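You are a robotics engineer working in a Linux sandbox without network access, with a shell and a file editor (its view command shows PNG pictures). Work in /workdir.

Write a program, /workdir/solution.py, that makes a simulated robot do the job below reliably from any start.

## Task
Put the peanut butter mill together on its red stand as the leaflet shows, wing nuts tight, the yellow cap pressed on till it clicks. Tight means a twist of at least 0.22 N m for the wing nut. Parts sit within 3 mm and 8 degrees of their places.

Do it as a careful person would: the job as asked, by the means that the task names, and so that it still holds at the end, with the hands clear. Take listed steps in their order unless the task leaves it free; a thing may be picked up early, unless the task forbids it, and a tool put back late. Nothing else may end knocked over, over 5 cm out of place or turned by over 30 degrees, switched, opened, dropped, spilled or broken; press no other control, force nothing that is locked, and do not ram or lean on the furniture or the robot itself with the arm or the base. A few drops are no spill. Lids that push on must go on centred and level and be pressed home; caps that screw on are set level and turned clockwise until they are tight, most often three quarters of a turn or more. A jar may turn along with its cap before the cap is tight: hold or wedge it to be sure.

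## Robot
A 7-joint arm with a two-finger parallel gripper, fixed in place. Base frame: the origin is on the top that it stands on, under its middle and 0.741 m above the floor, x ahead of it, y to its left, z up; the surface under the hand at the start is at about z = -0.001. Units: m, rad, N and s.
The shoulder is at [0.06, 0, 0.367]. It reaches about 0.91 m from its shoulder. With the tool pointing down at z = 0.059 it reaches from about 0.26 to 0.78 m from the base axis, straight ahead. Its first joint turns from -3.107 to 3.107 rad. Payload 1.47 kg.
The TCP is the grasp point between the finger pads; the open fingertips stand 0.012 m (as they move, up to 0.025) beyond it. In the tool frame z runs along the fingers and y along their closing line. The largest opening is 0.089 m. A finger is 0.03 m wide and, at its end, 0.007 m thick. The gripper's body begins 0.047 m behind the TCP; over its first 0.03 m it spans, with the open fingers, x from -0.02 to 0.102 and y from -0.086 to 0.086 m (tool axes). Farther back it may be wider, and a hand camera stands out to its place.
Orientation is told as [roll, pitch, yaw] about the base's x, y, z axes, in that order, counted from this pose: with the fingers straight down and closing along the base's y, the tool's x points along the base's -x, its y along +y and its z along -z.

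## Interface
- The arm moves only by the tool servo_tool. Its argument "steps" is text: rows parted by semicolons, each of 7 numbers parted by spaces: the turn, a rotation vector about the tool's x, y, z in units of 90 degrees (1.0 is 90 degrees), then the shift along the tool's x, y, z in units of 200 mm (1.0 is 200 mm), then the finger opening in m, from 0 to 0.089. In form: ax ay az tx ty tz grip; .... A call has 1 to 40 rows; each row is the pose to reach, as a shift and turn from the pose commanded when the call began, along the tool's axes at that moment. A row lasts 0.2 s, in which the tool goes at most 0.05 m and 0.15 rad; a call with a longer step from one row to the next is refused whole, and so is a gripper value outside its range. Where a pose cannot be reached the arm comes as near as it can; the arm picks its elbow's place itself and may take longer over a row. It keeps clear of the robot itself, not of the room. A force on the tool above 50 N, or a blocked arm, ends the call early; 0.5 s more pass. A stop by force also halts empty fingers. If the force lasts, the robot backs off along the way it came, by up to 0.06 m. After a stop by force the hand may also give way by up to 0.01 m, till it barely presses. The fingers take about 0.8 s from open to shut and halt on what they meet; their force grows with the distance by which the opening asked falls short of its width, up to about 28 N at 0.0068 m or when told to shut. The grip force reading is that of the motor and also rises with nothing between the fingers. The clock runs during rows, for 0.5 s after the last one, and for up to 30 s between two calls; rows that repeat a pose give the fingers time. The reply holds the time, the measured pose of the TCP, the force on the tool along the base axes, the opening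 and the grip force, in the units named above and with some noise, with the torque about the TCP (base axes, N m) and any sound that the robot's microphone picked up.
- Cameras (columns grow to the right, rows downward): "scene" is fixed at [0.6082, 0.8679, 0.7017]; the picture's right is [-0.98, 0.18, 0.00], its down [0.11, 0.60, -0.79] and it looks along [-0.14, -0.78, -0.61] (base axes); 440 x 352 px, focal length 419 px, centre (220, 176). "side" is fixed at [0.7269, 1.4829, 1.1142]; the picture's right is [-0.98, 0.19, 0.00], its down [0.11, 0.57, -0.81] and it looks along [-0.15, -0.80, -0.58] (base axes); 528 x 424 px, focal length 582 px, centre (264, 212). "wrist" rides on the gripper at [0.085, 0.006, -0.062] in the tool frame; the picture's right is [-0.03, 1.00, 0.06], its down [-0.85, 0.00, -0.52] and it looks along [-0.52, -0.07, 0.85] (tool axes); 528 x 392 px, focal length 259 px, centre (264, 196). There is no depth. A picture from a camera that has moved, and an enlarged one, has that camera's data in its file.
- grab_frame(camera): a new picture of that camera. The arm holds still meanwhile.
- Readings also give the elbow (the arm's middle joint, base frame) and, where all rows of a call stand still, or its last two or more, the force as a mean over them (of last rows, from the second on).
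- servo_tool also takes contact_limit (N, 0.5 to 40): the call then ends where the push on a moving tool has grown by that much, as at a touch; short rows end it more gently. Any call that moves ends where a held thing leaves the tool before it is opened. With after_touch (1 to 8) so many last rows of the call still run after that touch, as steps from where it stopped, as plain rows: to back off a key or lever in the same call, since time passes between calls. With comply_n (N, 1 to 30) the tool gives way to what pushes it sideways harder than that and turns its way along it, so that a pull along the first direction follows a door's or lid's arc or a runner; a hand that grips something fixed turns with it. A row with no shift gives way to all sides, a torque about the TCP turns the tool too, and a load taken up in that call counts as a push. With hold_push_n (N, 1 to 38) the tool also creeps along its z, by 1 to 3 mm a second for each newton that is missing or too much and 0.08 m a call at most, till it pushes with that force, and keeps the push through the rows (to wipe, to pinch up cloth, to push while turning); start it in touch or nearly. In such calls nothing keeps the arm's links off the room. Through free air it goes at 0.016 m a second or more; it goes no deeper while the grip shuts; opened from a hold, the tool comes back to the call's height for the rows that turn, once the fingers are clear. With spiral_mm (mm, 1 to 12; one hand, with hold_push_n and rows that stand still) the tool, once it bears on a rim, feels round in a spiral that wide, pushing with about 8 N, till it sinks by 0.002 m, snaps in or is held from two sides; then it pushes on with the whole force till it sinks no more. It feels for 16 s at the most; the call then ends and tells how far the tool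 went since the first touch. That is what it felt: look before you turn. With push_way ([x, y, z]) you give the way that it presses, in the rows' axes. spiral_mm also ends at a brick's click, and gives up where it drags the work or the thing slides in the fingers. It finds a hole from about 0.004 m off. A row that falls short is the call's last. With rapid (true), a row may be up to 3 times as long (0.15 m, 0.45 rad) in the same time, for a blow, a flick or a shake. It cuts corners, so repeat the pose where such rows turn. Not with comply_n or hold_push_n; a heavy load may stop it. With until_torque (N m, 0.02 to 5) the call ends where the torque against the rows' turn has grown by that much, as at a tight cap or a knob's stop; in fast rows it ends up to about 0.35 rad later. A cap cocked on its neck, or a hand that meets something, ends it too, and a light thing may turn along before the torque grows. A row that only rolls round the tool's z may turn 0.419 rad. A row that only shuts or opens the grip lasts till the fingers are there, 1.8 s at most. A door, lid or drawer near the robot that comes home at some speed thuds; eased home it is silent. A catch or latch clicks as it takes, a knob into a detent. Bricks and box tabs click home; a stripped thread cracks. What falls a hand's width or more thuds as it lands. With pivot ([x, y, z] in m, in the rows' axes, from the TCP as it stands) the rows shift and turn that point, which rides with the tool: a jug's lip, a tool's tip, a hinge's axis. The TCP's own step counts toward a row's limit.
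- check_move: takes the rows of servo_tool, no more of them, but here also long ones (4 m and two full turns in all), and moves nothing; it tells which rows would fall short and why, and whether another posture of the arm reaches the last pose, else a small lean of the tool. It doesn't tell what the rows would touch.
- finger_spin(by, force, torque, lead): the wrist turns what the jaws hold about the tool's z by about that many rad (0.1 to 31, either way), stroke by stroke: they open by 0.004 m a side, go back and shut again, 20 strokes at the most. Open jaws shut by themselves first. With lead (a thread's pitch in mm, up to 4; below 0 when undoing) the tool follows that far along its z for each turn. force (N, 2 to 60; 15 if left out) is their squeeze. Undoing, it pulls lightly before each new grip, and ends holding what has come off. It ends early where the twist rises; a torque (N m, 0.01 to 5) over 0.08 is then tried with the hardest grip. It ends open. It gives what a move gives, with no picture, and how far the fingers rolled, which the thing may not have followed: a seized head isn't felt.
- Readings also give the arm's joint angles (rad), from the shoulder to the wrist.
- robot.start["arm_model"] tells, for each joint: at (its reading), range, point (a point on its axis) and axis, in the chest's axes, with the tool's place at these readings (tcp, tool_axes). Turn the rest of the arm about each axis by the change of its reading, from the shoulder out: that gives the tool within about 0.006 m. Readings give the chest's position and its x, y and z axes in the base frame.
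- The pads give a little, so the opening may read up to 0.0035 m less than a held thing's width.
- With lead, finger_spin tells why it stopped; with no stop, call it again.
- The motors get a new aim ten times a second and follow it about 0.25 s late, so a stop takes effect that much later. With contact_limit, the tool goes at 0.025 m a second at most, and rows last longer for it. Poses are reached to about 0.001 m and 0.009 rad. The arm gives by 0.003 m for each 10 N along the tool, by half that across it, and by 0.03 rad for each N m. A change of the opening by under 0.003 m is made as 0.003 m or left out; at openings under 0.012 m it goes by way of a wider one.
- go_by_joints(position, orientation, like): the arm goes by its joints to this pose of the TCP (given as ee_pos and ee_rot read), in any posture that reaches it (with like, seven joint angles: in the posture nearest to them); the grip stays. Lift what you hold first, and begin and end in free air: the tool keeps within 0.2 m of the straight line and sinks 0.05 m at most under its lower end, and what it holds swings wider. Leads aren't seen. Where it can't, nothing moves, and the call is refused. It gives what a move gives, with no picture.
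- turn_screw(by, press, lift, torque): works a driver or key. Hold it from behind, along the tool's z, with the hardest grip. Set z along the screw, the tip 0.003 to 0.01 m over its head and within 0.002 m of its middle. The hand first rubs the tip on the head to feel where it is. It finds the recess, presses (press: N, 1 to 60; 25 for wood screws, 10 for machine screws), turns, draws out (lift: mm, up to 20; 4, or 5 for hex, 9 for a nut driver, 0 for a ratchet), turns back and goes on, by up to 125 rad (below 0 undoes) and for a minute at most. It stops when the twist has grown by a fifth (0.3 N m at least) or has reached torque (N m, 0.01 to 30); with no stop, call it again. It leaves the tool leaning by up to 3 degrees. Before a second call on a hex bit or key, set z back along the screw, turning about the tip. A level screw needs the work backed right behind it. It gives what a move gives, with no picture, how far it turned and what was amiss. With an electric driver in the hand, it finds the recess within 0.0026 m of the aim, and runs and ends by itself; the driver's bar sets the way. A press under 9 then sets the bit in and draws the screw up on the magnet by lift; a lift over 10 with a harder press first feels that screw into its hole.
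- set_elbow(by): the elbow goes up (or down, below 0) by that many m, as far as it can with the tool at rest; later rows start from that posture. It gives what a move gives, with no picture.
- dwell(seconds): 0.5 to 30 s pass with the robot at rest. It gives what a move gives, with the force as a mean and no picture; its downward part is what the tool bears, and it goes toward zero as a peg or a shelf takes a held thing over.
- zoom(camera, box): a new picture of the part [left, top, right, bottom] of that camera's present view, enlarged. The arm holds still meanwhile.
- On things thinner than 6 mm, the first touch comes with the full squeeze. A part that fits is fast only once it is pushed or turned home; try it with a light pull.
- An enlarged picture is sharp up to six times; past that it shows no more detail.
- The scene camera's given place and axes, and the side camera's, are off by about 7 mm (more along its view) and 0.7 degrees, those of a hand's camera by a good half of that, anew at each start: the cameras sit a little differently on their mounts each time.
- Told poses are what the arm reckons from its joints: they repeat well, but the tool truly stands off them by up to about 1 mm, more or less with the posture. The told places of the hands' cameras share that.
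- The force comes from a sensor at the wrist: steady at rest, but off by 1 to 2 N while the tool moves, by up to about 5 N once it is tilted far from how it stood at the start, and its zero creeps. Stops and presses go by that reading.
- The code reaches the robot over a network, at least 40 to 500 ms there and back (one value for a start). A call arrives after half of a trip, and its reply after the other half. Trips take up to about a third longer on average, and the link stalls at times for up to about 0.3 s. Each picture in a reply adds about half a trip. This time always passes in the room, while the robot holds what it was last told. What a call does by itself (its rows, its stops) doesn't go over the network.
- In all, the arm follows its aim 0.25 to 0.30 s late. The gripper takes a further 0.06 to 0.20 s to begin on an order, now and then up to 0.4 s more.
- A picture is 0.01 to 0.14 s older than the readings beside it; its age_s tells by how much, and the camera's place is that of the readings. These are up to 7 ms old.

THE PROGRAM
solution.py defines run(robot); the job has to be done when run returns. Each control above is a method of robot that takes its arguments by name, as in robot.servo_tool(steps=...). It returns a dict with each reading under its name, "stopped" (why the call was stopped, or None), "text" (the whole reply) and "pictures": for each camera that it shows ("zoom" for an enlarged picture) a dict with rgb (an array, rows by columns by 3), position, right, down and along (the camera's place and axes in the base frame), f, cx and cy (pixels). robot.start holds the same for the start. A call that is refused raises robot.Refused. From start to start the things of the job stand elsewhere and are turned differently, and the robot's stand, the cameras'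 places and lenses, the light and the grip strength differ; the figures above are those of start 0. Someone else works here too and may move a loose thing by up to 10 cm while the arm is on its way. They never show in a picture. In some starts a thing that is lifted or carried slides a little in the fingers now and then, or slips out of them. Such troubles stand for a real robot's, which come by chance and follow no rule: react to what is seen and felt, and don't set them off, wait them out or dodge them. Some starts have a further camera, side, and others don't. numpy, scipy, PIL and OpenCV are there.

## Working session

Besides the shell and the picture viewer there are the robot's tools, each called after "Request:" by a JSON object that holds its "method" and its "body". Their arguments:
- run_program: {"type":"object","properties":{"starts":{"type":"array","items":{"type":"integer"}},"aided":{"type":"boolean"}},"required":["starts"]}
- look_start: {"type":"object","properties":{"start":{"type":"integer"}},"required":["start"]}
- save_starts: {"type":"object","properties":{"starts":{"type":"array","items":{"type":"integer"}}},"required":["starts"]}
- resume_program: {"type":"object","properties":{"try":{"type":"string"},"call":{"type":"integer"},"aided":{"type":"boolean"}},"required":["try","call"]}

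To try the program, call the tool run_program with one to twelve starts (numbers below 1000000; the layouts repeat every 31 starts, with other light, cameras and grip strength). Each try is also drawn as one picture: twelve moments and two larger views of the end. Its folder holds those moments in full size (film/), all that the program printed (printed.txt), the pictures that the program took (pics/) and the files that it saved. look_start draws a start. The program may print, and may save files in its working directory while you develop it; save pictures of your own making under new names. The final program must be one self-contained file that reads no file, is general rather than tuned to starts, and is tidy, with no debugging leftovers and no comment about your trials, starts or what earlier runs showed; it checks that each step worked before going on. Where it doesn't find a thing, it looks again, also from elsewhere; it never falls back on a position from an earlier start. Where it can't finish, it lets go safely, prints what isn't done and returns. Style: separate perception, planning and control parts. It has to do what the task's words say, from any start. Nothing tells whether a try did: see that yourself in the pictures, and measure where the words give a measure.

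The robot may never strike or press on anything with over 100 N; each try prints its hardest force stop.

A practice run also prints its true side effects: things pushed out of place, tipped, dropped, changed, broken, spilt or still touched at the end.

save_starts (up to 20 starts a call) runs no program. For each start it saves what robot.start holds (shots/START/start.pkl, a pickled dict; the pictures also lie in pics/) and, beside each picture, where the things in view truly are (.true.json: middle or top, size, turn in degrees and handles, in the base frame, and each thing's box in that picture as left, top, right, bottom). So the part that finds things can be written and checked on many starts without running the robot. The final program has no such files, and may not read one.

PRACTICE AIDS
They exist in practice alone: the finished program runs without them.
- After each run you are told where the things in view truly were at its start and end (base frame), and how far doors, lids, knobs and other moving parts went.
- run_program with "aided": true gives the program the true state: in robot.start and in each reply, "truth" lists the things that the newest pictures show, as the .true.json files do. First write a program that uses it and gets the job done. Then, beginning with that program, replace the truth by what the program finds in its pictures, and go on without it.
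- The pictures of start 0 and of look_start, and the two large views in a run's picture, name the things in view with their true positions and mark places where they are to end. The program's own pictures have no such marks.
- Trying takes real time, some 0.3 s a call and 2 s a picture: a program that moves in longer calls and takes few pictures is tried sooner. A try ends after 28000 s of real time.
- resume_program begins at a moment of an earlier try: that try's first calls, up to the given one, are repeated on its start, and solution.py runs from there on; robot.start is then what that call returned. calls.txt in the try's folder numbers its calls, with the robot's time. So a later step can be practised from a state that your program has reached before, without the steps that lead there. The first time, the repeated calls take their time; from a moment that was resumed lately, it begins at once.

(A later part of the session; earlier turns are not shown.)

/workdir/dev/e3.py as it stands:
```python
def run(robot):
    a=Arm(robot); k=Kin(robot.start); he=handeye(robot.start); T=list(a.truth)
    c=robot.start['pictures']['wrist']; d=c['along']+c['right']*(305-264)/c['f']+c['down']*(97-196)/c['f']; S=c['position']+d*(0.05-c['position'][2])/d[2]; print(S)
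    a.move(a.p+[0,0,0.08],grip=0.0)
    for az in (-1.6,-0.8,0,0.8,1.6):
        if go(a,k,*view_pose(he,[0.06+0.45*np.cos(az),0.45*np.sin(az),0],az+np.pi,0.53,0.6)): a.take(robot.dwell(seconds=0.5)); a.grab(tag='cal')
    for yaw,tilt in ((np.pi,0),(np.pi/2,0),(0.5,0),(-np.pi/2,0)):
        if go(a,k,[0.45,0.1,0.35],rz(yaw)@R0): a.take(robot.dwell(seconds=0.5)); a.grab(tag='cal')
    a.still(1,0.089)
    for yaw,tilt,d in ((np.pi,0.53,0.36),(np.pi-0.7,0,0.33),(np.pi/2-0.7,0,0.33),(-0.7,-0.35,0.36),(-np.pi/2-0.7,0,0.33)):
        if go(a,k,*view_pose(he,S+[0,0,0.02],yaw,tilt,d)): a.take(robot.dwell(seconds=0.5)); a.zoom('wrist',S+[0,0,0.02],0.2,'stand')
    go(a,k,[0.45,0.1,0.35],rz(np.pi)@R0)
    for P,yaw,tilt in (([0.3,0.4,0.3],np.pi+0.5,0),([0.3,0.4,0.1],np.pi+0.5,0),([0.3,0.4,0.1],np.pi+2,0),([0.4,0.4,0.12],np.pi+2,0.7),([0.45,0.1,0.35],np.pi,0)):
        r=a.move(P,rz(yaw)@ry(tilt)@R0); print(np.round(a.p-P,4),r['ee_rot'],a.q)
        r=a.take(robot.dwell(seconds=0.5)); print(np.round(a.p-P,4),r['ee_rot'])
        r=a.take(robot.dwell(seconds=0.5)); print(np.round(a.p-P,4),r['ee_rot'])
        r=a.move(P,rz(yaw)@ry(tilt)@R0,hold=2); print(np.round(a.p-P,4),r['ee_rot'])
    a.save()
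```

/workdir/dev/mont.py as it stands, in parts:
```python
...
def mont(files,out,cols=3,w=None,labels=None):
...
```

```bash
cd /workdir; mkdir -p src; cat > src/10_base.py <<'E'
"""Assembles the peanut butter mill on its red stand.

Parts of this file, in order: geometry, the shapes of the things, perception,
planning, control, and the job itself.
"""
import itertools
from dataclasses import dataclass, field, replace
from functools import lru_cache

import cv2
import numpy as np
from scipy.optimize import least_squares
from scipy.spatial import cKDTree
from scipy.spatial.transform import Rotation

MM = 0.001
X, Y, Z = np.eye(3)
TOOL_DOWN = np.diag([-1.0, 1.0, -1.0])


# =============================================================================
# Geometry
# =============================================================================

def turn(vector):
    """The rotation matrix of a rotation vector."""
    return cv2.Rodrigues(np.asarray(vector, float))[0]


def turn_vector(matrix):
    return Rotation.from_matrix(matrix).as_rotvec()


def norm(vector):
    return np.linalg.norm(vector, axis=-1)


def unit(vector):
    return vector / np.maximum(norm(vector), 1e-12)[..., None]


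def wrap(angle, period=2 * np.pi):
    return (angle + period / 2) % period - period / 2


def heading(vector):
    return np.arctan2(vector[1], vector[0])


def towards(angle):
    """The level unit vector(s) with that heading."""
    return np.stack([np.cos(angle), np.sin(angle), np.zeros_like(angle)], -1)


def between(a, b):
    """The shortest rotation that takes the unit vector a to b."""
    axis = np.cross(a, b)
    return turn(unit(axis) * np.arctan2(norm(axis), a @ b))


@dataclass(frozen=True, eq=False)
class Pose:
    p: np.ndarray = field(default_factory=lambda: np.zeros(3))
    R: np.ndarray = field(default_factory=lambda: np.eye(3))

    def __matmul__(self, other):
        return Pose(self.p + self.R @ other.p, self.R @ other.R)

    def inverse(self):
        return Pose(-self.R.T @ self.p, self.R.T)

    def apply(self, points):
        return points @ self.R.T + self.p

    def local(self, points):
        return (points - self.p) @ self.R

    def shifted(self, shift):
        return Pose(self.p + shift, self.R)

    def turned(self, vector, about=None):
        about = self.p if about is None else about
        rotation = turn(vector)
        return Pose(about + rotation @ (self.p - about), rotation @ self.R)

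    def blend(self, other, share):
        return Pose(self.p + share * (other.p - self.p),
                    self.R @ turn(share * turn_vector(self.R.T @ other.R)))

    def apart(self, other):
        """Distance and angle to another pose."""
        return norm(other.p - self.p), norm(turn_vector(self.R.T @ other.R))

    @property
    def yaw(self):
        return heading(self.R[:, 0])

    @property
    def tilt(self):
        return np.arccos(np.clip(self.R[2, 2], -1, 1))


@dataclass
class Solid:
    """A convex piece of a shape, or a convex hole in it."""
    normals: np.ndarray
    offsets: np.ndarray
    creases: np.ndarray
    tangents: np.ndarray
    skin: np.ndarray
    hole: bool = False
    lathe: tuple = None

    def depth(self, points):
        return (self.offsets - points @ self.normals.T).min(-1)

    def span(self, starts, rays):
        """Where each ray enters and leaves, as shares of its length."""
        slack = 0.05 * MM if self.hole else -0.05 * MM
        rate = rays @ self.normals.T
        rate[np.abs(rate) < 1e-12] = 1e-12
        share = (self.offsets + slack - starts @ self.normals.T) / rate
        return (np.where(rate < 0, share, -np.inf).max(1),
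                np.where(rate > 0, share, np.inf).min(1))


def spaced(length, step, least=1):
    """Evenly spread shares between 0 and 1, about a step apart on that length."""
    count = max(least, int(round(length / step)))
    return (np.arange(count) + 0.5) / count


def cone(r0, z0, z1, r1=None, at=(0, 0), hole=False, sharp=(True, True), step=1.5):
    """A cylinder or a cut cone about z (mm); sharp tells which of its rims are edges."""
    r1 = r0 if r1 is None else r1
    middle, slope = np.array([*at, 0.0]), (r1 - r0) / (z1 - z0)
    sides = 48 if max(r0, r1) > 20 else 24
    fit = 1.0 if hole else np.cos(np.pi / sides)
    normals = towards(np.arange(sides) * 2 * np.pi / sides) - slope * fit * Z
    offsets = normals @ middle + fit * (r0 - slope * z0)
    creases, tangents, skin = [np.zeros((0, 3))], [np.zeros((0, 3))], []
    for radius, z, is_edge in zip((r0, r1), (z0, z1), sharp):
        if is_edge:
            out = towards(2 * np.pi * spaced(2 * np.pi * radius, step, 24))
            creases.append(middle + radius * out + z * Z)
            tangents.append(np.cross(Z, out))
    outline = np.array([(0, z0), (r0, z0), (r1, z1), (0, z1)], float)
    for a, b in zip(outline, outline[1:]):
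        for radius, z in np.linspace(a, b, int(norm(b - a) / 4) + 2):
            skin.append(middle + z * Z
                        + radius * towards(2 * np.pi * spaced(2 * np.pi * radius, 4)))
    length = norm(normals)
    return Solid(np.vstack([normals / length[:, None], Z, -Z]),
                 np.r_[offsets / length, z1, -z0] * MM, np.vstack(creases) * MM,
                 np.vstack(tangents), np.vstack(skin) * MM, hole,
                 None if hole else (middle * MM, r0 * MM, slope, z0 * MM, z1 * MM, step * MM))


def prism(corners, z0, z1, frame=Pose(), hole=False, sharp=True, step=1.5):
    """A convex polygon (mm, anticlockwise) drawn out along the z of its frame (mm)."""
    corners = np.c_[np.array(corners, float), np.zeros(len(corners))]
    sides = np.roll(corners, -1, 0) - corners
    normals = np.vstack([unit(np.cross(sides, Z)), Z, -Z])
    offsets = np.r_[(normals[:-2] * corners).sum(1), z1, -z0]
    lines = [(c + z * Z, s) for c, s in zip(corners, sides) for z in (z0, z1)]
    lines += [(c + z0 * Z, (z1 - z0) * Z) for c in corners]
    creases = [a + spaced(norm(s), step)[:, None] * s for a, s in lines]
    tangents = [np.tile(unit(s), (len(c), 1)) for c, (_, s) in zip(creases, lines)]
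    gap = max(4.0, step)
    skin = creases + [c + z * Z + np.linspace(0, 1, int(norm(s) / gap) + 2)[:, None] * s
                      for c, s in zip(corners, sides)
                      for z in np.linspace(z0, z1, int((z1 - z0) / gap) + 2)]
    low, high = corners.min(0), corners.max(0)
    face = np.array(list(itertools.product(np.arange(low[0], high[0], gap),
                                           np.arange(low[1], high[1], gap), (z0, z1))))
    skin.append(face[(face @ normals[:-2].T < offsets[:-2]).all(1)])
    normals = normals @ frame.R.T
    shown = slice(None if sharp else 0)
    return Solid(normals, (offsets + normals @ frame.p) * MM,
                 frame.apply(np.vstack(creases))[shown] * MM,
                 np.vstack(tangents)[shown] @ frame.R.T, frame.apply(np.vstack(skin)) * MM, hole)


def box(x0, x1, y0, y1, z0, z1, **options):
    return prism([(x0, y0), (x1, y0), (x1, y1), (x0, y1)], z0, z1, **options)


def hexagon(flats, z0, z1, **options):
    """A hexagonal prism with that width across its flats, and corners on the x axis."""
    return prism(towards(np.arange(6) * np.pi / 3)[:, :2] * flats / np.sqrt(3), z0, z1, **options)


class Shape:
    """A union of convex solids, less its holes."""

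    def __init__(self, *solids):
        self.pieces = [s for s in solids if not s.hole]
        self.holes = [s for s in solids if s.hole]
        creases = np.vstack([s.creases for s in solids])
        real = self.on_surface(creases)
        self.creases = creases[real]
        self.tangents = np.vstack([s.tangents for s in solids])[real]
        skin = np.vstack([s.skin for s in solids])
        skin = skin[self.on_surface(skin)]
        self.low, self.high = skin.min(0), skin.max(0)
        self.skin = skin[np.unique(np.round(skin / (2 * MM)), axis=0, return_index=True)[1]]
        self.middle = (self.low + self.high) / 2
        self.radius = norm(skin - self.middle).max()

    def depth(self, points):
        """How far inside the points lie; below 0 outside."""
        depth = np.max([s.depth(points) for s in self.pieces], 0)
        for hole in self.holes:
            depth = np.minimum(depth, -hole.depth(points))
        return depth

    def on_surface(self, points):
        return np.abs(self.depth(points)) < 0.2 * MM

    def edges(self, eye):
        """Points and tangents of the creases and of the outline as seen from the eye."""
        points, tangents = [np.zeros((0, 3))], [np.zeros((0, 3))]
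        for middle, r0, slope, z0, z1, step in (s.lathe for s in self.pieces if s.lathe):
            away = eye - middle
            cosine = (r0 + slope * (away[2] - z0)) / max(norm(away[:2]), 1e-9)
            if abs(cosine) > 0.97:
                continue
            for side in (-1, 1):
                out = towards(heading(away) + side * np.arccos(cosine))
                line = (slope * out + Z) * (z1 - z0)
                shares = spaced(norm(line), step)[:, None]
                points.append(middle + r0 * out + z0 * Z + shares * line)
                tangents.append(np.tile(unit(line), (len(shares), 1)))
        points, tangents = np.vstack(points), np.vstack(tangents)
        real = self.on_surface(points)
        return np.vstack([self.creases, points[real]]), np.vstack([self.tangents, tangents[real]])

    def hides(self, points, eye):
        """Which of the points this shape hides from the eye."""
        rays = eye - points
        first = 0.3 * MM / norm(rays)
        gaps = [hole.span(points, rays) for hole in self.holes]
        hidden = np.zeros(len(points), bool)
        for piece in self.pieces:
            enter, leave = piece.span(points, rays)
            enter = np.maximum(enter, first)
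            for start, end in gaps * min(len(gaps), 3):
                enter = np.where((start <= enter) & (enter < end), end, enter)
            hidden |= enter < np.minimum(leave, 1.0)
        return hidden


@dataclass(frozen=True, eq=False)
class Body:
    """A shape of some size at some pose."""
    shape: Shape
    pose: Pose
    scale: float = 1.0

    def at(self, pose):
        return replace(self, pose=pose)

    def point(self, *mm):
        return self.pose.apply(np.array(mm) * MM * self.scale)

    @property
    def middle(self):
        return self.pose.apply(self.shape.middle * self.scale)

    @property
    def radius(self):
        return self.shape.radius * self.scale

    @property
    def skin(self):
        return self.pose.apply(self.shape.skin * self.scale)

    def edges(self, eye):
        points, tangents = self.shape.edges(self.pose.local(eye) / self.scale)
        return self.pose.apply(points * self.scale), tangents @ self.pose.R.T

    def hides(self, points, eye):
        near = norm(np.cross(self.middle - eye, unit(points - eye))) < self.radius
        hidden = np.zeros(len(points), bool)
        if near.any():
            hidden[near] = self.shape.hides(self.pose.local(points[near]) / self.scale,
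                                            self.pose.local(eye) / self.scale)
        return hidden


E
cat > src/30_view.py <<'E'
# =============================================================================
# Perception: pictures, and fitting shapes to their edges
# =============================================================================

class View:
    """A picture with the pose of its camera, and the hand as it stood then."""

    def __init__(self, picture, correction=Pose(), hand=None):
        axes = np.column_stack([picture[k] for k in ("right", "down", "along")])
        self.told = Pose(np.array(picture["position"], float), turn(turn_vector(axes)))
        self.pose = self.told @ correction
        self.rgb = np.ascontiguousarray(picture["rgb"])
        self.f = float(picture["f"])
        self.centre = np.array([picture["cx"], picture["cy"]]) - 0.5
        self.size = np.array(self.rgb.shape[1::-1])
        self.hand = hand
        self._smooth, self._grain = {}, {}

    def project(self, points):
        local = self.pose.local(points)
        return local[..., :2] / np.maximum(local[..., 2:], 1e-4) * self.f + self.centre

    def rays(self, pixels):
        flat = (np.asarray(pixels, float) - self.centre) / self.f
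        return np.concatenate([flat, np.ones_like(flat[..., :1])], -1) @ self.pose.R.T

    def on_level(self, pixels, z):
        rays = self.rays(pixels)
        return self.pose.p + rays * (z - self.pose.p[2]) / np.minimum(rays[..., 2:], -1e-3)

    def shows(self, pixels, margin=2):
        return ((pixels >= margin) & (pixels <= self.size - 1 - margin)).all(-1)

    def pixel_size(self, point):
        return max(self.pose.local(point)[2], 0.02) / self.f

    def smooth(self, sigma):
        """The blurred picture, with its dark tones spread out."""
        if sigma not in self._smooth:
            tones = np.log(self.rgb.astype(np.float32) + 40)
            self._smooth[sigma] = cv2.GaussianBlur(tones, (0, 0), sigma)
        return self._smooth[sigma]

    def grain(self, sigma):
        """Per pixel the doubled angle of its edge, as a vector up to 1 long for a clear edge."""
        if sigma not in self._grain:
            gx, gy = (cv2.Sobel(self.smooth(sigma), cv2.CV_32F, *d, scale=0.125)
                      for d in ((1, 0), (0, 1)))
            xx, yy, xy = (gx * gx).sum(2), (gy * gy).sum(2), (gx * gy).sum(2)
            floor = 5 * float(np.median((xx + yy)[::3, ::3])) + 1e-6
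            self._grain[sigma] = np.dstack([xx - yy, 2 * xy]) / (xx + yy + floor)[..., None], floor
        return self._grain[sigma]


def sample(image, pixels):
    """The image's values at these pixels."""
    flat = pixels.reshape(-1, 2).astype(np.float32)
    grid = np.resize(flat, (len(flat) // 1024 + 1, 1024, 2))
    values = cv2.remap(image, grid, None, cv2.INTER_LINEAR, borderMode=cv2.BORDER_REPLICATE)
    return values.reshape(-1, *image.shape[2:])[:len(flat)].reshape(pixels.shape[:-1] + image.shape[2:])


@dataclass
class Outline:
    """The edge points of a body that a view shows; share is what others leave of them."""
    points: np.ndarray
    pixels: np.ndarray
    normals: np.ndarray
    weights: np.ndarray
    share: float

    def doubled(self):
        nx, ny = self.normals.T
        return np.c_[nx * nx - ny * ny, 2 * nx * ny]


def outline(body, view, others=()):
    eye = view.pose.p
    points, tangents = body.edges(eye)
    weights = norm(np.cross(tangents, unit(points - eye)))
    own = ~body.hides(points, eye) & (weights > 0.15)
    points, tangents, weights = points[own], tangents[own], weights[own]
    pixels = view.project(points)
    seen = view.shows(pixels)
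    for other in (*others, view.hand):
        if other is not None and seen.any():
            seen[seen] = ~other.hides(points[seen], eye)
    along = unit(view.project(points + tangents * 0.1 * MM) - pixels)[seen]
    return Outline(points[seen], pixels[seen], along[:, ::-1] * [1, -1], weights[seen],
                   weights[seen].sum() / max(weights.sum(), 1e-9))


def support(body, views, others=(), sigma=1.0):
    """How well the pictures' edges bear out the body (up to 1), and how much of it is in view."""
    total = weight = share = 0.0
    for view in views:
        line = outline(body, view, others)
        share += line.share / len(views)
        if len(line.points):
            steps = np.array([-1.0, 0.0, 1.0])[:, None, None] * line.normals
            agreement = (sample(view.grain(sigma)[0], line.pixels + steps) * line.doubled()).sum(-1)
            total += agreement.max(0) @ line.weights
            weight += line.weights.sum()
    return total / (weight + 3), share


def edge_offsets(view, line, reach):
    """For each outline point: how far off (pixels) the nearest clear edge is, and how clear."""
    sigma = 0.8 if reach < 5 else 1.5
    steps = np.arange(-np.ceil(reach) - 1.5, np.ceil(reach) + 1.75, 0.5)
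    across = line.pixels[:, None] + steps[None, :, None] * line.normals[:, None]
    along = (line.normals[:, ::-1] * [1, -1])[:, None]
    tones = sum(sample(view.smooth(sigma), across + k * along) for k in (-1.5, 0, 1.5)) / 3
    slope = norm(tones[:, 2:] - tones[:, :-2])
    before, here, after = slope[:, :-2], slope[:, 1:-1], slope[:, 2:]
    clear = here ** 2 / (here ** 2 + view.grain(sigma)[1])
    merit = np.where((here >= before) & (here >= after),
                     clear * here ** 0.3 * np.exp(-(steps[2:-2] / reach) ** 2), 0)
    pick = np.arange(len(merit)), merit.argmax(1)
    bend = np.maximum(2 * here[pick] - before[pick] - after[pick], 1e-9)
    offsets = steps[2:-2][pick[1]] + np.clip(0.25 * (after[pick] - before[pick]) / bend, -0.5, 0.5)
    return offsets, np.where(merit[pick] > 0, clear[pick], 0)


FREEDOMS = ("x", "y", "z", "roll", "pitch", "yaw", "scale")


def refine(body, views, others=(), reach=2 * MM, axes=np.eye(3), **spreads):
    """Fits a body to the edges near its outline.

    The keywords name what may change (FREEDOMS, along and about the given axes) and
    by how much it is expected to.
    """
    free = [FREEDOMS.index(name) for name in spreads]
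    prior = 1 / np.array(list(spreads.values())) ** 2
    moved = np.zeros(len(free))
    for narrowing in (1, 1, 0.6, 0.4, 0.2, 0, 0):
        matrix, vector, middle = np.diag(prior), -prior * moved, body.middle
        for view in views:
            line = outline(body, view, others)
            if len(line.points) < 5:
                continue
            pixels = np.clip(narrowing * reach / view.pixel_size(middle), 1.5, 25)
            offsets, clear = edge_offsets(view, line, pixels)
            local = view.pose.local(line.points)
            inward = -(line.normals * local[:, :2]).sum(1) / local[:, 2]
            pull = np.c_[line.normals, inward] @ view.pose.R.T * (view.f / local[:, 2:])
            lever = line.points - middle
            rates = np.c_[pull @ axes, np.cross(lever, pull) @ axes, (lever * pull).sum(1)][:, free]
            weights = 0.3 * line.weights * clear / (1 + (offsets / (0.4 * pixels)) ** 2)
            matrix = matrix + rates.T @ (weights[:, None] * rates)
            vector = vector + rates.T @ (weights * offsets)
        step = np.zeros(7)
        step[free] = np.linalg.solve(matrix, vector)
        moved += step[free]
        pose = body.pose.turned(axes @ step[3:6], middle)
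        pose = pose.shifted(axes @ step[:3] + step[6] * (pose.p - middle))
        body = Body(body.shape, pose, body.scale * (1 + step[6]))
    return body


def scan(bodies, views, reach, grain, others=(), plane=(X, Y), keep=1):
    """Slides each body over a plane and gives the best-fitting (score, body) pairs.

    The grain is the coarseness of the search, as a length.
    """
    steps = np.arange(-reach, reach + grain / 4, grain / 2)
    shifts = (steps[:, None, None] * plane[0] + steps[None, :, None] * plane[1]).reshape(-1, 3)
    shifts = shifts[norm(shifts) <= reach]
    middle, layers = bodies[0].middle, []
    for view in views:
        wanted = 0.6 * grain / view.pixel_size(middle)
        sigma = min((1.0, 1.5, 2.2, 3.3, 5.0), key=lambda s: abs(np.log(s / wanted)))
        stride = max(1, int(sigma))
        half = int(1.3 * reach / view.pixel_size(middle) / stride) + 2
        padded = np.pad(view.grain(sigma)[0][::stride, ::stride], ((half,) * 2, (half,) * 2, (0, 0)))
        layers.append((view, stride, half, padded))
    found = []
    for body in bodies:
        total, weight = np.zeros(len(shifts)), 3.0
        for view, stride, half, padded in layers:
            line = outline(body, view, others)
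            if len(line.points) < 5:
                continue
            cells = np.round(line.pixels / stride).astype(int)
            cells = np.minimum(cells, (view.size - 1) // stride)
            (u0, v0), (u1, v1) = cells.min(0), cells.max(0) + 1
            pattern = np.zeros((v1 - v0, u1 - u0, 2), np.float32)
            np.add.at(pattern, (cells[:, 1] - v0, cells[:, 0] - u0),
                      line.doubled() * line.weights[:, None])
            scores = cv2.matchTemplate(padded[v0:v1 + 2 * half, u0:u1 + 2 * half], pattern,
                                       cv2.TM_CCORR)
            anchor = line.points.mean(0)
            total += sample(scores, (view.project(anchor + shifts) - view.project(anchor)) / stride + half)
            weight += line.weights.sum()
        best = total.argmax()
        found.append((total[best] / weight, body.at(body.pose.shifted(shifts[best]))))
    return sorted(found, key=lambda pair: -pair[0])[:keep]


E
cat > dev/meas.py <<'E'
import pickle,sys
exec(open('src/10_base.py').read()); exec(open('src/30_view.py').read())
sys.path.insert(0,'dev'); from mont import mont
np.set_printoptions(precision=2,suppress=True,linewidth=200)
C=Pose(np.array([-0.0031,-0.0019,-0.0014]),turn([0.0081,-0.0035,-0.0028])); TZ=-0.0084
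L5=pickle.load(open('runs/005_start9/log.pkl','rb')); L6=pickle.load(open('runs/006_start9/log.pkl','rb'))
V5=[View(l['pic'],C) for l in L5]; V6=[View(l['pic'],C) for l in L6]
S=1.038
def px(k,x,y): return np.array([527-x%528,391-y%392],float)
def tri(*obs):
    A=np.zeros((3,3));b=np.zeros(3)
    for v,x,y in obs:
        d=unit(v.rays(px(0,x,y))); M=np.eye(3)-np.outer(d,d); A+=M; b+=M@v.pose.p
    return np.linalg.solve(A,b)
def draw(bodies,v,zoom=2,crop=True):
    im=cv2.resize(v.rgb[...,::-1],None,fx=zoom,fy=zoom,interpolation=cv2.INTER_CUBIC); allp=[]
    for b in bodies:
        l=outline(b,v,[o for o in bodies if o is not b]); P=(l.pixels+.5)*zoom-.5; allp.append(P)
        for p in P: cv2.circle(im,tuple(np.round(p*16).astype(int)),14,(0,255,0),-1,cv2.LINE_AA,4)
    if crop:
        P=np.vstack(allp); c=(P.min(0)+P.max(0))/2; h=(P.max(0)-P.min(0)).max()/2+10
        im=cv2.resize(cv2.getRectSubPix(im,(int(2*h),int(2*h)),tuple(map(float,c))),(500,500))
    return im[::-1,::-1].copy()
if __name__=='__main__':
    h=tri((V6[9],772,566),(V6[10],1294,587),(V6[11],1832,602),(V6[12],265,992),(V6[13],784,971))
    s1=tri((V6[9],656,440),(V6[10],1133,494),(V6[11],1821,678),(V6[12],428,885))
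    s2=tri((V6[9],890,679),(V6[10],1459,519),(V6[11],1849,404),(V6[12],116,867))
    yaw=heading(s1-s2); F=Pose(np.r_[h[:2],TZ],turn(Z*yaw)); print(F.p*1000,yaw)
    lo=lambda p:F.local(p)*1000/S
    print('hole',lo(h),'studs',lo(s1),lo(s2))
    print('base corner',lo(tri((V6[9],604,541),(V6[10],1136,714),(V6[11],1704,780))), lo(V6[9].on_level(px(0,748,402),TZ+.007)),lo(V6[9].on_level(px(0,937,598),TZ+.007)),lo(V6[9].on_level(px(0,795,738),TZ+.007)))
    print('bolt',lo(tri((V6[9],637,541),(V6[10],1166,692),(V6[11],1905,766))),lo(tri((V6[9],904,596),(V6[12],127,1113),(V6[13],854,1131))))
    print('spout top end',lo(tri((V6[9],868,423),(V6[11],1655,619),(V6[12],297,1121),(V6[13],951,957))),lo(tri((V6[9],916,470),(V6[11],1670,561),(V6[12],214,1116),(V6[13],956,1018))))
    print('spout top root',lo(tri((V6[12],296,1056),(V6[13],896,940))),'spout low end',lo(tri((V6[12],294,1143),(V6[13],937,975))))
    print('rim gap',lo(tri((V6[9],822,478),(V6[12],297,1011),(V6[13],882,923))),lo(tri((V6[9],832,468),(V6[12],304,1020),(V6[13],894,920))))
    print('lug',lo(tri((V6[10],1130,578),(V6[12],434,966))),lo(tri((V6[10],1456,600),(V6[12],108,950))),'stud foot',lo(tri((V6[10],1152,560),(V6[12],412,977))),lo(tri((V6[12],430,1011),(V6[11],1795,758))))
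    for k,n in ((8,'bush'),(10,'ring'),(13,'spindle'),(18,'plate'),(20,'worm'),(22,'upper'),(24,'spacer'),(30,'spring'),(32,'hopper'),(34,'crank'),(36,'nut'),(40,'cap')):
        t=[t for t in L5[k]['truth'] if t['name']==L5[k]['tag']]; t=min(t,key=lambda t:norm(V5[k].project(np.array(t['centre']))-[264,196]))
        print(n,'mm/px nominal at top',(V5[k].pixel_size(np.r_[t['centre'][:2],t['foot_top_z'][1]])*1000/S).round(4),'at foot',(V5[k].pixel_size(np.r_[t['centre'][:2],TZ])*1000/S).round(4),np.array(t['size'])*1000/S, 'obl',(V5[k+1+2*(k==13)].pixel_size(np.array(t['centre']))*1000/S).round(4),np.degrees(np.arcsin(-V5[k+1+2*(k==13)].pose.R[2,2])).round(1))
E
python3 dev/meas.py
```

```text
[421.52  15.42  -8.4 ] -2.344421145234567
hole [ 0.    0.   62.58] studs [ 69.34   0.29 129.6 ] [-69.33   0.29 129.93]
base corner [79.95 21.3  35.89] [ 79.49 -59.28   6.74] [-81.22 -57.98   6.74] [-80.52  59.78   6.74]
bolt [65.62 43.92 14.17] [-65.61 -43.58  14.32]
spout top end [ 17.27 -85.59  64.76] [-17.34 -86.06  63.91]
spout top root [ 15.84 -56.06  75.27] spout low end [ 15.62 -82.78  48.4 ]
rim gap [ 13.7  -45.31  91.53] [ 15.28 -51.51  92.36]
lug [81.44 10.44 76.73] [-79.97   8.17  76.61] stud foot [70.91  0.06 77.64] [80.78 -9.73 64.94]
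bush mm/px nominal at top 0.1943 at foot 0.2137 [28.9  30.83 29.87] obl 0.2288 34.9
ring mm/px nominal at top 0.2041 at foot 0.2093 [28.9  30.83  7.71] obl 0.2289 35.0
spindle mm/px nominal at top 0.1566 at foot 0.2588 [ 23.12  23.12 154.14] obl 0.2289 34.9
plate mm/px nominal at top 0.2504 at foot 0.2672 [80.92 80.92 20.23] obl 0.2594 35.1
worm mm/px nominal at top 0.1831 at foot 0.224 [34.68 34.68 63.58] obl 0.2313 35.1
upper mm/px nominal at top 0.4965 at foot 0.5362 [160.89  88.63  24.08] obl 0.5156 35.1
spacer mm/px nominal at top 0.2008 at foot 0.2122 [17.34 17.34 17.34] obl 0.2314 34.9
spring mm/px nominal at top 0.1992 at foot 0.2093 [15.41 15.41 15.41] obl 0.2288 35.0
hopper mm/px nominal at top 0.2819 at foot 0.3373 [96.34 96.34 56.84] obl 0.3084 35.0
crank mm/px nominal at top 0.3608 at foot 0.4331 [123.31  24.08  57.8 ] obl 0.396 34.9
nut mm/px nominal at top 0.2006 at foot 0.2114 [36.61 16.38 21.19] obl 0.2288 34.9
cap mm/px nominal at top 0.1991 at foot 0.2092 [22.16 22.16 15.41] obl 0.2318 35.3
```

```bash
cd /workdir; cat > src/20_shapes.py <<'E'
# =============================================================================
# The shapes of the things (mm, at their middle size; z up from each one's foot)
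# =============================================================================

STUD_X = 69.8
ON_EDGE = Pose(R=turn(X * np.pi / 2))
SIDEWAYS = Pose(R=np.column_stack([Y, Z, X]))


def stand_shape():
    solids = [box(-80, 80, -58, 58, 0, 9.5, step=4), cone(30, 9.5, 57, 24, sharp=(0, 0), step=30),
              cone(52.5, 57, 92, sharp=(0, 1)), cone(47.2, 63, 95, hole=True),
              cone(10.6, 35, 64, hole=True), box(-13.5, 13.5, -54, -40, 63, 95, hole=True, sharp=False),
              prism([(-83, 47), (-51, 58), (-52, 63), (-84, 51)], -14, 14, SIDEWAYS, sharp=False)]
    for side in (-1, 1):
        stud = (side * STUD_X, 0)
        solids += [box(*sorted((side * 50, side * 82)), -11, 11, 64, 77, step=4),
                   cone(4, 77, 128.5, at=stud, sharp=(0, 0)), cone(4, 128.5, 130, 3, at=stud, sharp=(0, 1)),
                   prism([(-83, 48), (-52, 59), (-56, 75.5), (-87, 65)],
                         *sorted((side * 14, side * 17.5)), SIDEWAYS, step=3)]
        solids += [cone(6, 9.5, 14.5, at=(side * 65.7, y), sharp=(0, 0), step=9) for y in (-44, 44)]
    return Shape(*solids)


def nut_shape():
    wing = np.array([(7, 1.2), (12, 2.8), (18.2, 11.8), (18.2, 19), (14, 21.2), (7, 10)])
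    return Shape(cone(8.2, 0, 10.3), prism(wing, -2, 2, ON_EDGE),
                 prism(wing[::-1] * [-1, 1], -2, 2, ON_EDGE))


def upper_shape():
    solids = [cone(44.2, 0, 8), cone(25, 8, 24), cone(21, -1, 25, hole=True)]
    for side in (-1, 1):
        eye = (side * STUD_X, 0)
        solids += [box(*sorted((side * 43.5, side * 62)), -8, 8, 0, 8),
                   cone(11, 0, 8, at=eye), cone(4.6, -1, 9, at=eye, hole=True)]
    return Shape(*solids)


SHAPES = {
    "stand": stand_shape(),
    "bush": Shape(cone(10, 0, 21.5), cone(15.2, 21.5, 29.6), cone(6, -1, 30, hole=True),
                  cone(6, 28.6, 29.6, 7, hole=True)),
    "ring": Shape(cone(15.2, 0, 7.7), cone(6.2, -1, 9, hole=True), cone(6.2, 6.8, 7.7, 7.1, hole=True)),
    "spindle": Shape(cone(5.5, 0, 35), cone(11.6, 35, 39), hexagon(12, 39, 139),
                     cone(4.8, 139, 152.6, sharp=(0, 1)), cone(4.8, 152.6, 154, 3.2)),
    "block": Shape(box(-36, 36, -36, 36, 0, 39.5)),
    "plate": Shape(cone(40.4, 0, 8.6), cone(13.4, 8.6, 20.2), hexagon(12.6, -1, 20.2, hole=True, step=0.8)),
    "worm": Shape(cone(10, 0, 63.6, sharp=(0, 1)), cone(15.6, 4, 36, sharp=(0, 0), step=40),
                  hexagon(12.6, -1, 63.6, hole=True, step=0.8)),
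    "spacer": Shape(cone(8.7, 0, 17.3), cone(4.5, -1, 18, hole=True), cone(4.5, 16.4, 17.3, 5.4, hole=True)),
    "upper": upper_shape(),
    "spring": Shape(cone(7.6, 0, 15.4), cone(4.8, -1, 15.4, hole=True)),
    "nut": nut_shape(),
    "hopper": Shape(cone(20.4, 0, 12), cone(26, 12, 15), cone(22, 15, 45, 48.2, sharp=(0, 1)), cone(48.2, 45, 56.8),
                    cone(17.5, -1, 17, hole=True, sharp=(0, 0)), cone(17.5, 17, 45, 45.8, hole=True),
                    cone(45.8, 45, 56.8, hole=True, sharp=(0, 1))),
    "crank": Shape(cone(12, 0, 18), hexagon(12.6, -1, 18, hole=True, step=0.8), box(9, 106, -7.5, 7.5, 0, 7),
                   cone(11.6, 7, 54, at=(99.3, 0), sharp=(0, 1))),
    "cap": Shape(cone(11, 0, 12.8), cone(11, 12.8, 15.4, 8.2, sharp=(0, 1))),
}


E
sed -i 's/cone(47.2, 63, 95, hole=True)/cone(47.2, 63, 92, hole=True)/; s/cone(10.6, 35, 64, hole=True)/cone(10.6, 35, 63, hole=True)/; s/cone(21, -1, 25, hole=True)/cone(21, 0, 24, hole=True)/; s/cone(4.6, -1, 9, at/cone(4.6, -1, 8, at/' src/20_shapes.py
cat > dev/meas2.py <<'E'
import time
__name__='x'; exec(open('dev/meas.py').read()); t=time.time(); exec(open('src/20_shapes.py').read()); print('shapes',time.time()-t)
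G={'stand':V6[9:14],'bush':V5[8:10],'ring':V5[10:12]+V5[26:28],'spindle':[V5[13]]+V5[15:18],'block':[V5[13],V5[17]],'plate':V5[18:20],'worm':V5[20:22],'upper':V5[22:24]+V5[30:32]+[V5[41]],'spacer':V5[24:26],'spring':V5[30:32],'hopper':V5[32:34],'crank':V5[34:36],'nut':V5[36:38],'cap':V5[40:42]}
T={'stand':(.4215,.0154,-134.3),'bush':(.785,.225,0),'ring':(.38,.114,0),'spindle':(.532,.109,-65),'block':(.532,.109,178),'plate':(.581,-.05,41),'worm':(.528,.324,76),'upper':(.267,-.154,-130),'spacer':(.426,.236,0),'spring':(.188,-.191,0),'hopper':(.751,.076,0),'crank':(.469,-.213,-124),'nut':(.681,.273,-142),'cap':(.341,-.198,0)}
ims=[]
for n in sys.argv[1:] or G:
    t0=time.time(); vs=G[n]; x,y,a=T[n]; sh=SHAPES[n]
    cands=[]
    for yaw in ([np.radians(a)] if n in('bush','ring','spacer','spring','hopper','cap','stand') else np.radians(np.arange(0,360,4) if n in('nut','crank','upper','block') else np.arange(0,60,4))):
        R=turn(Z*yaw)@(ON_EDGE.R if n=='nut' else np.eye(3)); m=R@sh.middle*S
        cands.append(Body(sh,Pose(np.array([x-m[0],y-m[1],TZ+{'nut':.0082*S,'spindle':.0045}.get(n,0)]),R),S))
    sc,b=scan(cands,vs,0.004,0.0008)[0]
    b=refine(b,vs,x=.01,y=.01,yaw=.1,**(dict(z=.01,roll=.1,pitch=.1) if n=='nut' else {}))
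    print(n,round(sc,2),np.round(support(b,vs),2),b.pose.p*1000,np.degrees(b.pose.yaw).round(1),a,round(time.time()-t0,2))
    grp={}
    for v in vs:
        l=outline(b,v); off,cl=edge_offsets(v,l,min(5,.0015/v.pixel_size(b.middle))); loc=b.pose.local(l.points)/S*1000
        for c in ([(0,0)]+[(STUD_X,0),(-STUD_X,0)]*(n in('stand','upper'))):
            d=loc[:,:2]-c; r=norm(d); out=np.c_[unit(d),r*0]@b.pose.R.T
            jr=((v.project(l.points+out*MM*S)-l.pixels)*l.normals).sum(1); jz=((v.project(l.points+Z*MM*S)-l.pixels)*l.normals).sum(1)
            for i in range(len(r)): grp.setdefault((round(r[i],2),round(loc[i,2],2)),[]).append((jr[i],jz[i],off[i],cl[i]))
    o=[]
    for k,g in sorted(grp.items()):
        g=np.array(g)
        if len(g)<12 or n in('nut','block'): continue
        w=g[:,3]
        for it in range(8):
            s=np.linalg.solve(g[:,:2].T@(g[:,:2]*w[:,None])+np.eye(2)*1,g[:,:2].T@(w*g[:,2])); w=g[:,3]/(1+((g[:,2]-g[:,:2]@s)/.5)**2)
        if w.mean()>.3: o.append(f'({k[0]},{k[1]})>({k[0]+s[0]:.2f},{k[1]+s[1]:.2f})')
    print('    ',' '.join(o))
    ims+=[draw([b],v) for v in (vs[:2] if n!='stand' else vs[1:4:2])]
mont(ims[:12],'v/a.png',4)
if len(ims)>12: mont(ims[12:],'v/b.png',4)
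E
python3 dev/meas2.py
```

```text
shapes 0.16454172134399414
stand 0.18 [0.28 0.98] [428.65   6.58  -8.4 ] -134.2 -134.3 1.0
     (17.32,92.0)>(17.39,92.10) (18.97,9.5)>(18.66,9.12) (21.61,92.0)>(21.46,92.20) (22.68,92.0)>(22.68,92.29) (28.42,63.0)>(28.53,63.04) (29.55,63.0)>(29.84,62.90) (81.58,9.5)>(81.34,9.22) (87.73,9.5)>(87.50,9.25) (115.13,63.0)>(114.66,62.81) (115.44,63.0)>(115.18,62.97) (115.72,63.0)>(115.63,63.06) (121.42,92.0)>(121.42,92.29) (121.61,92.0)>(121.73,92.20) (122.3,92.0)>(122.23,92.10) (150.65,9.5)>(150.41,9.22) (154.07,9.5)>(153.85,9.25)
bush 0.86 [0.89 1.  ] [785.14 225.23  -8.4 ] -0.0 0 0.25
     (6.0,28.6)>(5.96,28.49) (7.0,29.6)>(7.01,29.56) (10.0,0.0)>(9.58,0.15) (15.2,21.5)>(15.38,20.84) (15.2,29.6)>(15.35,29.49)
ring 0.92 [0.94 0.97] [380.07 113.6   -8.4 ] -0.0 0 0.49
     (6.2,6.8)>(6.31,6.76) (7.1,7.7)>(7.28,7.76) (15.2,0.0)>(15.31,-0.06) (15.2,7.7)>(15.36,7.72)
spindle 0.61 [0.7  0.76] [531.97 109.02  -3.9 ] 23.5 -65 0.77
     (3.2,154.0)>(2.85,154.11) (4.8,152.6)>(4.66,152.80) (6.0,139.0)>(5.72,140.50) (6.16,39.0)>(5.97,39.64) (6.16,139.0)>(5.90,140.50) (6.61,39.0)>(6.59,39.85) (6.93,84.52)>(6.71,84.52) (11.6,35.0)>(11.35,34.60) (11.6,39.0)>(11.07,39.52)
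block 0.84 [0.91 0.91] [532.13 108.93  -8.4 ] -92.3 178 0.93
     
plate 0.84 [0.87 1.  ] [580.84 -49.89  -8.4 ] 10.8 41 0.53
     (6.3,20.2)>(6.11,20.41) (6.35,20.2)>(6.16,20.41) (6.5,20.2)>(6.30,20.40) (6.75,20.2)>(6.54,20.42) (7.08,20.2)>(6.81,20.42) (13.4,8.6)>(13.39,8.38) (13.4,20.2)>(13.39,20.38) (40.4,0.0)>(40.33,0.23) (40.4,8.6)>(40.31,8.37)
worm 0.89 [0.95 1.  ] [528.31 323.53  -8.4 ] 46.0 76 0.34
     (6.3,63.6)>(6.11,63.42) (6.35,63.6)>(6.15,63.42) (6.5,63.6)>(6.31,63.42) (6.75,63.6)>(6.53,63.43) (7.08,63.6)>(6.82,63.43) (10.0,63.6)>(10.06,63.40)
upper 0.59 [0.77 0.61] [ 266.4 -154.1   -8.4] -130.3 -130 5.42
     (4.6,8.0)>(4.38,8.47) (11.0,0.0)>(10.59,-0.59) (11.0,8.0)>(11.25,8.37) (11.72,8.0)>(12.01,8.05) (12.89,8.0)>(13.67,8.13) (14.14,8.0)>(14.53,8.07) (15.43,8.0)>(15.80,8.04) (16.77,8.0)>(17.18,8.06) (18.14,8.0)>(18.48,8.08) (19.53,8.0)>(19.85,8.09) (20.95,8.0)>(21.32,8.07) (21.0,0.0)>(20.43,-0.43) (21.0,24.0)>(20.98,24.37) (22.38,8.0)>(22.71,8.00) (23.83,8.0)>(24.14,8.02) (25.0,8.0)>(24.62,8.17) (25.0,24.0)>(25.03,24.27) (25.29,8.0)>(25.68,7.90) (26.75,8.0)>(27.18,7.93) (27.29,8.0)>(27.32,7.74) (44.1,8.0)>(44.07,7.74) (44.2,0.0)>(43.92,-0.36) (44.2,8.0)>(44.24,8.51) (44.99,8.0)>(45.29,7.92) (46.51,8.0)>(46.74,7.92) (48.03,8.0)>(48.24,7.99) (49.55,8.0)>(49.76,7.95) (51.07,8.0)>(51.25,7.99) (52.59,8.0)>(52.78,8.06) (54.12,8.0)>(54.31,8.01) (55.64,8.0)>(55.86,7.97) (57.17,8.0)>(57.34,7.97) (58.69,8.0)>(58.87,7.96) (60.22,8.0)>(60.47,7.96) (61.75,8.0)>(61.90,7.94) (62.22,8.0)>(61.25,8.16) (63.43,8.0)>(62.18,8.36) (64.77,8.0)>(63.83,8.20) (65.24,8.0)>(64.69,8.72) (65.57,8.0)>(65.11,8.71) (66.19,8.0)>(65.79,8.10) (66.21,8.0)>(65.88,8.62) (67.1,8.0)>(66.86,8.55) (67.67,8.0)>(67.51,8.10) (68.17,8.0)>(68.21,8.57) (69.17,8.0)>(69.23,8.20) (69.35,8.0)>(69.48,8.61)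 (70.55,8.0)>(70.02,8.57) (70.66,8.0)>(71.04,8.33) (71.69,8.0)>(70.91,8.60) (72.13,8.0)>(72.83,8.48) (72.69,8.0)>(71.78,8.57) (73.5,8.0)>(72.63,8.53) (73.53,8.0)>(74.27,8.60) (74.07,8.0)>(73.26,8.50) (74.36,8.0)>(73.54,8.43) (74.87,8.0)>(75.43,8.59) (76.1,8.0)>(76.39,8.57) (77.21,8.0)>(77.33,8.55) (78.2,8.0)>(78.25,8.52) (79.04,8.0)>(79.07,8.41) (79.73,8.0)>(79.78,8.23) (80.25,8.0)>(80.20,8.23) (80.6,8.0)>(80.41,8.49) (80.78,8.0)>(80.49,8.42) (113.53,8.0)>(113.58,7.65) (114.35,8.0)>(114.47,7.91) (115.89,8.0)>(115.99,7.92) (117.43,8.0)>(117.53,7.97) (118.97,8.0)>(119.07,7.94) (120.5,8.0)>(120.59,7.97) (122.04,8.0)>(122.13,8.05) (123.58,8.0)>(123.67,8.00) (125.12,8.0)>(125.22,7.96) (126.66,8.0)>(126.75,7.96) (128.2,8.0)>(128.29,7.95) (129.73,8.0)>(129.86,7.94) (131.27,8.0)>(131.34,7.93) (131.77,8.0)>(130.82,8.18) (132.93,8.0)>(131.74,8.40) (134.21,8.0)>(133.17,8.30) (135.04,8.0)>(134.49,8.72) (135.36,8.0)>(134.91,8.71) (135.59,8.0)>(134.93,8.19) (135.98,8.0)>(135.65,8.62) (136.85,8.0)>(136.62,8.55) (137.04,8.0)>(136.74,8.13) (137.91,8.0)>(137.95,8.57) (138.53,8.0)>(138.38,8.20) (139.07,8.0)>(139.26,8.61) (140.03,8.0)>(140.23,8.29) (140.27,8.0)>(139.80,8.55) (141.42,8.0)>(140.62,8.59) (141.52,8.0)>(142.02,8.42) (142.45,8.0)>(141.52,8.56) (142.96,8.0)>(143.72,8.58) (143.28,8.0)>(142.40,8.53) (143.86,8.0)>(143.05,8.50) (144.16,8.0)>(143.34,8.43) (144.34,8.0)>(144.96,8.59) (145.62,8.0)>(145.92,8.57) (146.79,8.0)>(146.91,8.55) (147.83,8.0)>(147.88,8.52) (148.72,8.0)>(148.75,8.41) (149.45,8.0)>(149.50,8.23) (150.01,8.0)>(149.95,8.23) (150.39,8.0)>(150.20,8.49) (150.58,8.0)>(150.29,8.42)
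spacer 0.9 [0.94 1.  ] [426.43 236.31  -8.4 ] 0.0 0 0.24
     (4.5,16.4)>(4.33,16.11) (5.4,17.3)>(5.30,17.17) (8.7,0.0)>(8.61,-0.19) (8.7,17.3)>(8.64,17.08)
spring 0.89 [0.89 1.  ] [ 187.96 -190.93   -8.4 ] 0.0 0 0.02
     (4.8,15.4)>(4.60,15.02) (7.6,0.0)>(7.49,1.08) (7.6,15.4)>(7.55,15.10)
hopper 0.84 [0.88 1.  ] [751.4   76.05  -8.4 ] -0.0 0 0.35
     (17.5,17.0)>(17.55,15.79) (26.0,12.0)>(25.43,10.50) (26.0,15.0)>(25.55,13.59) (45.8,45.0)>(45.62,45.67) (45.8,56.8)>(45.56,56.71) (48.2,45.0)>(48.02,45.12) (48.2,56.8)>(48.05,56.72)
crank 0.63 [0.73 1.  ] [ 498.17 -170.55   -8.4 ] -123.6 -124 1.49
     (6.3,18.0)>(6.65,19.08) (6.35,18.0)>(6.46,19.23) (6.5,18.0)>(6.22,19.34) (6.75,18.0)>(6.00,19.33) (7.08,18.0)>(5.94,18.66) (12.0,0.0)>(11.76,0.07) (12.0,18.0)>(12.00,19.25)
nut 0.59 [0.74 1.  ] [687.44 263.54   0.21] -142.5 -142 0.67
     
cap 0.88 [0.92 1.  ] [ 341.47 -198.15   -8.4 ] -0.0 0 0.16
     (8.2,15.4)>(8.15,15.43) (11.0,0.0)>(10.99,-0.04) (11.0,12.8)>(11.00,12.50)
```

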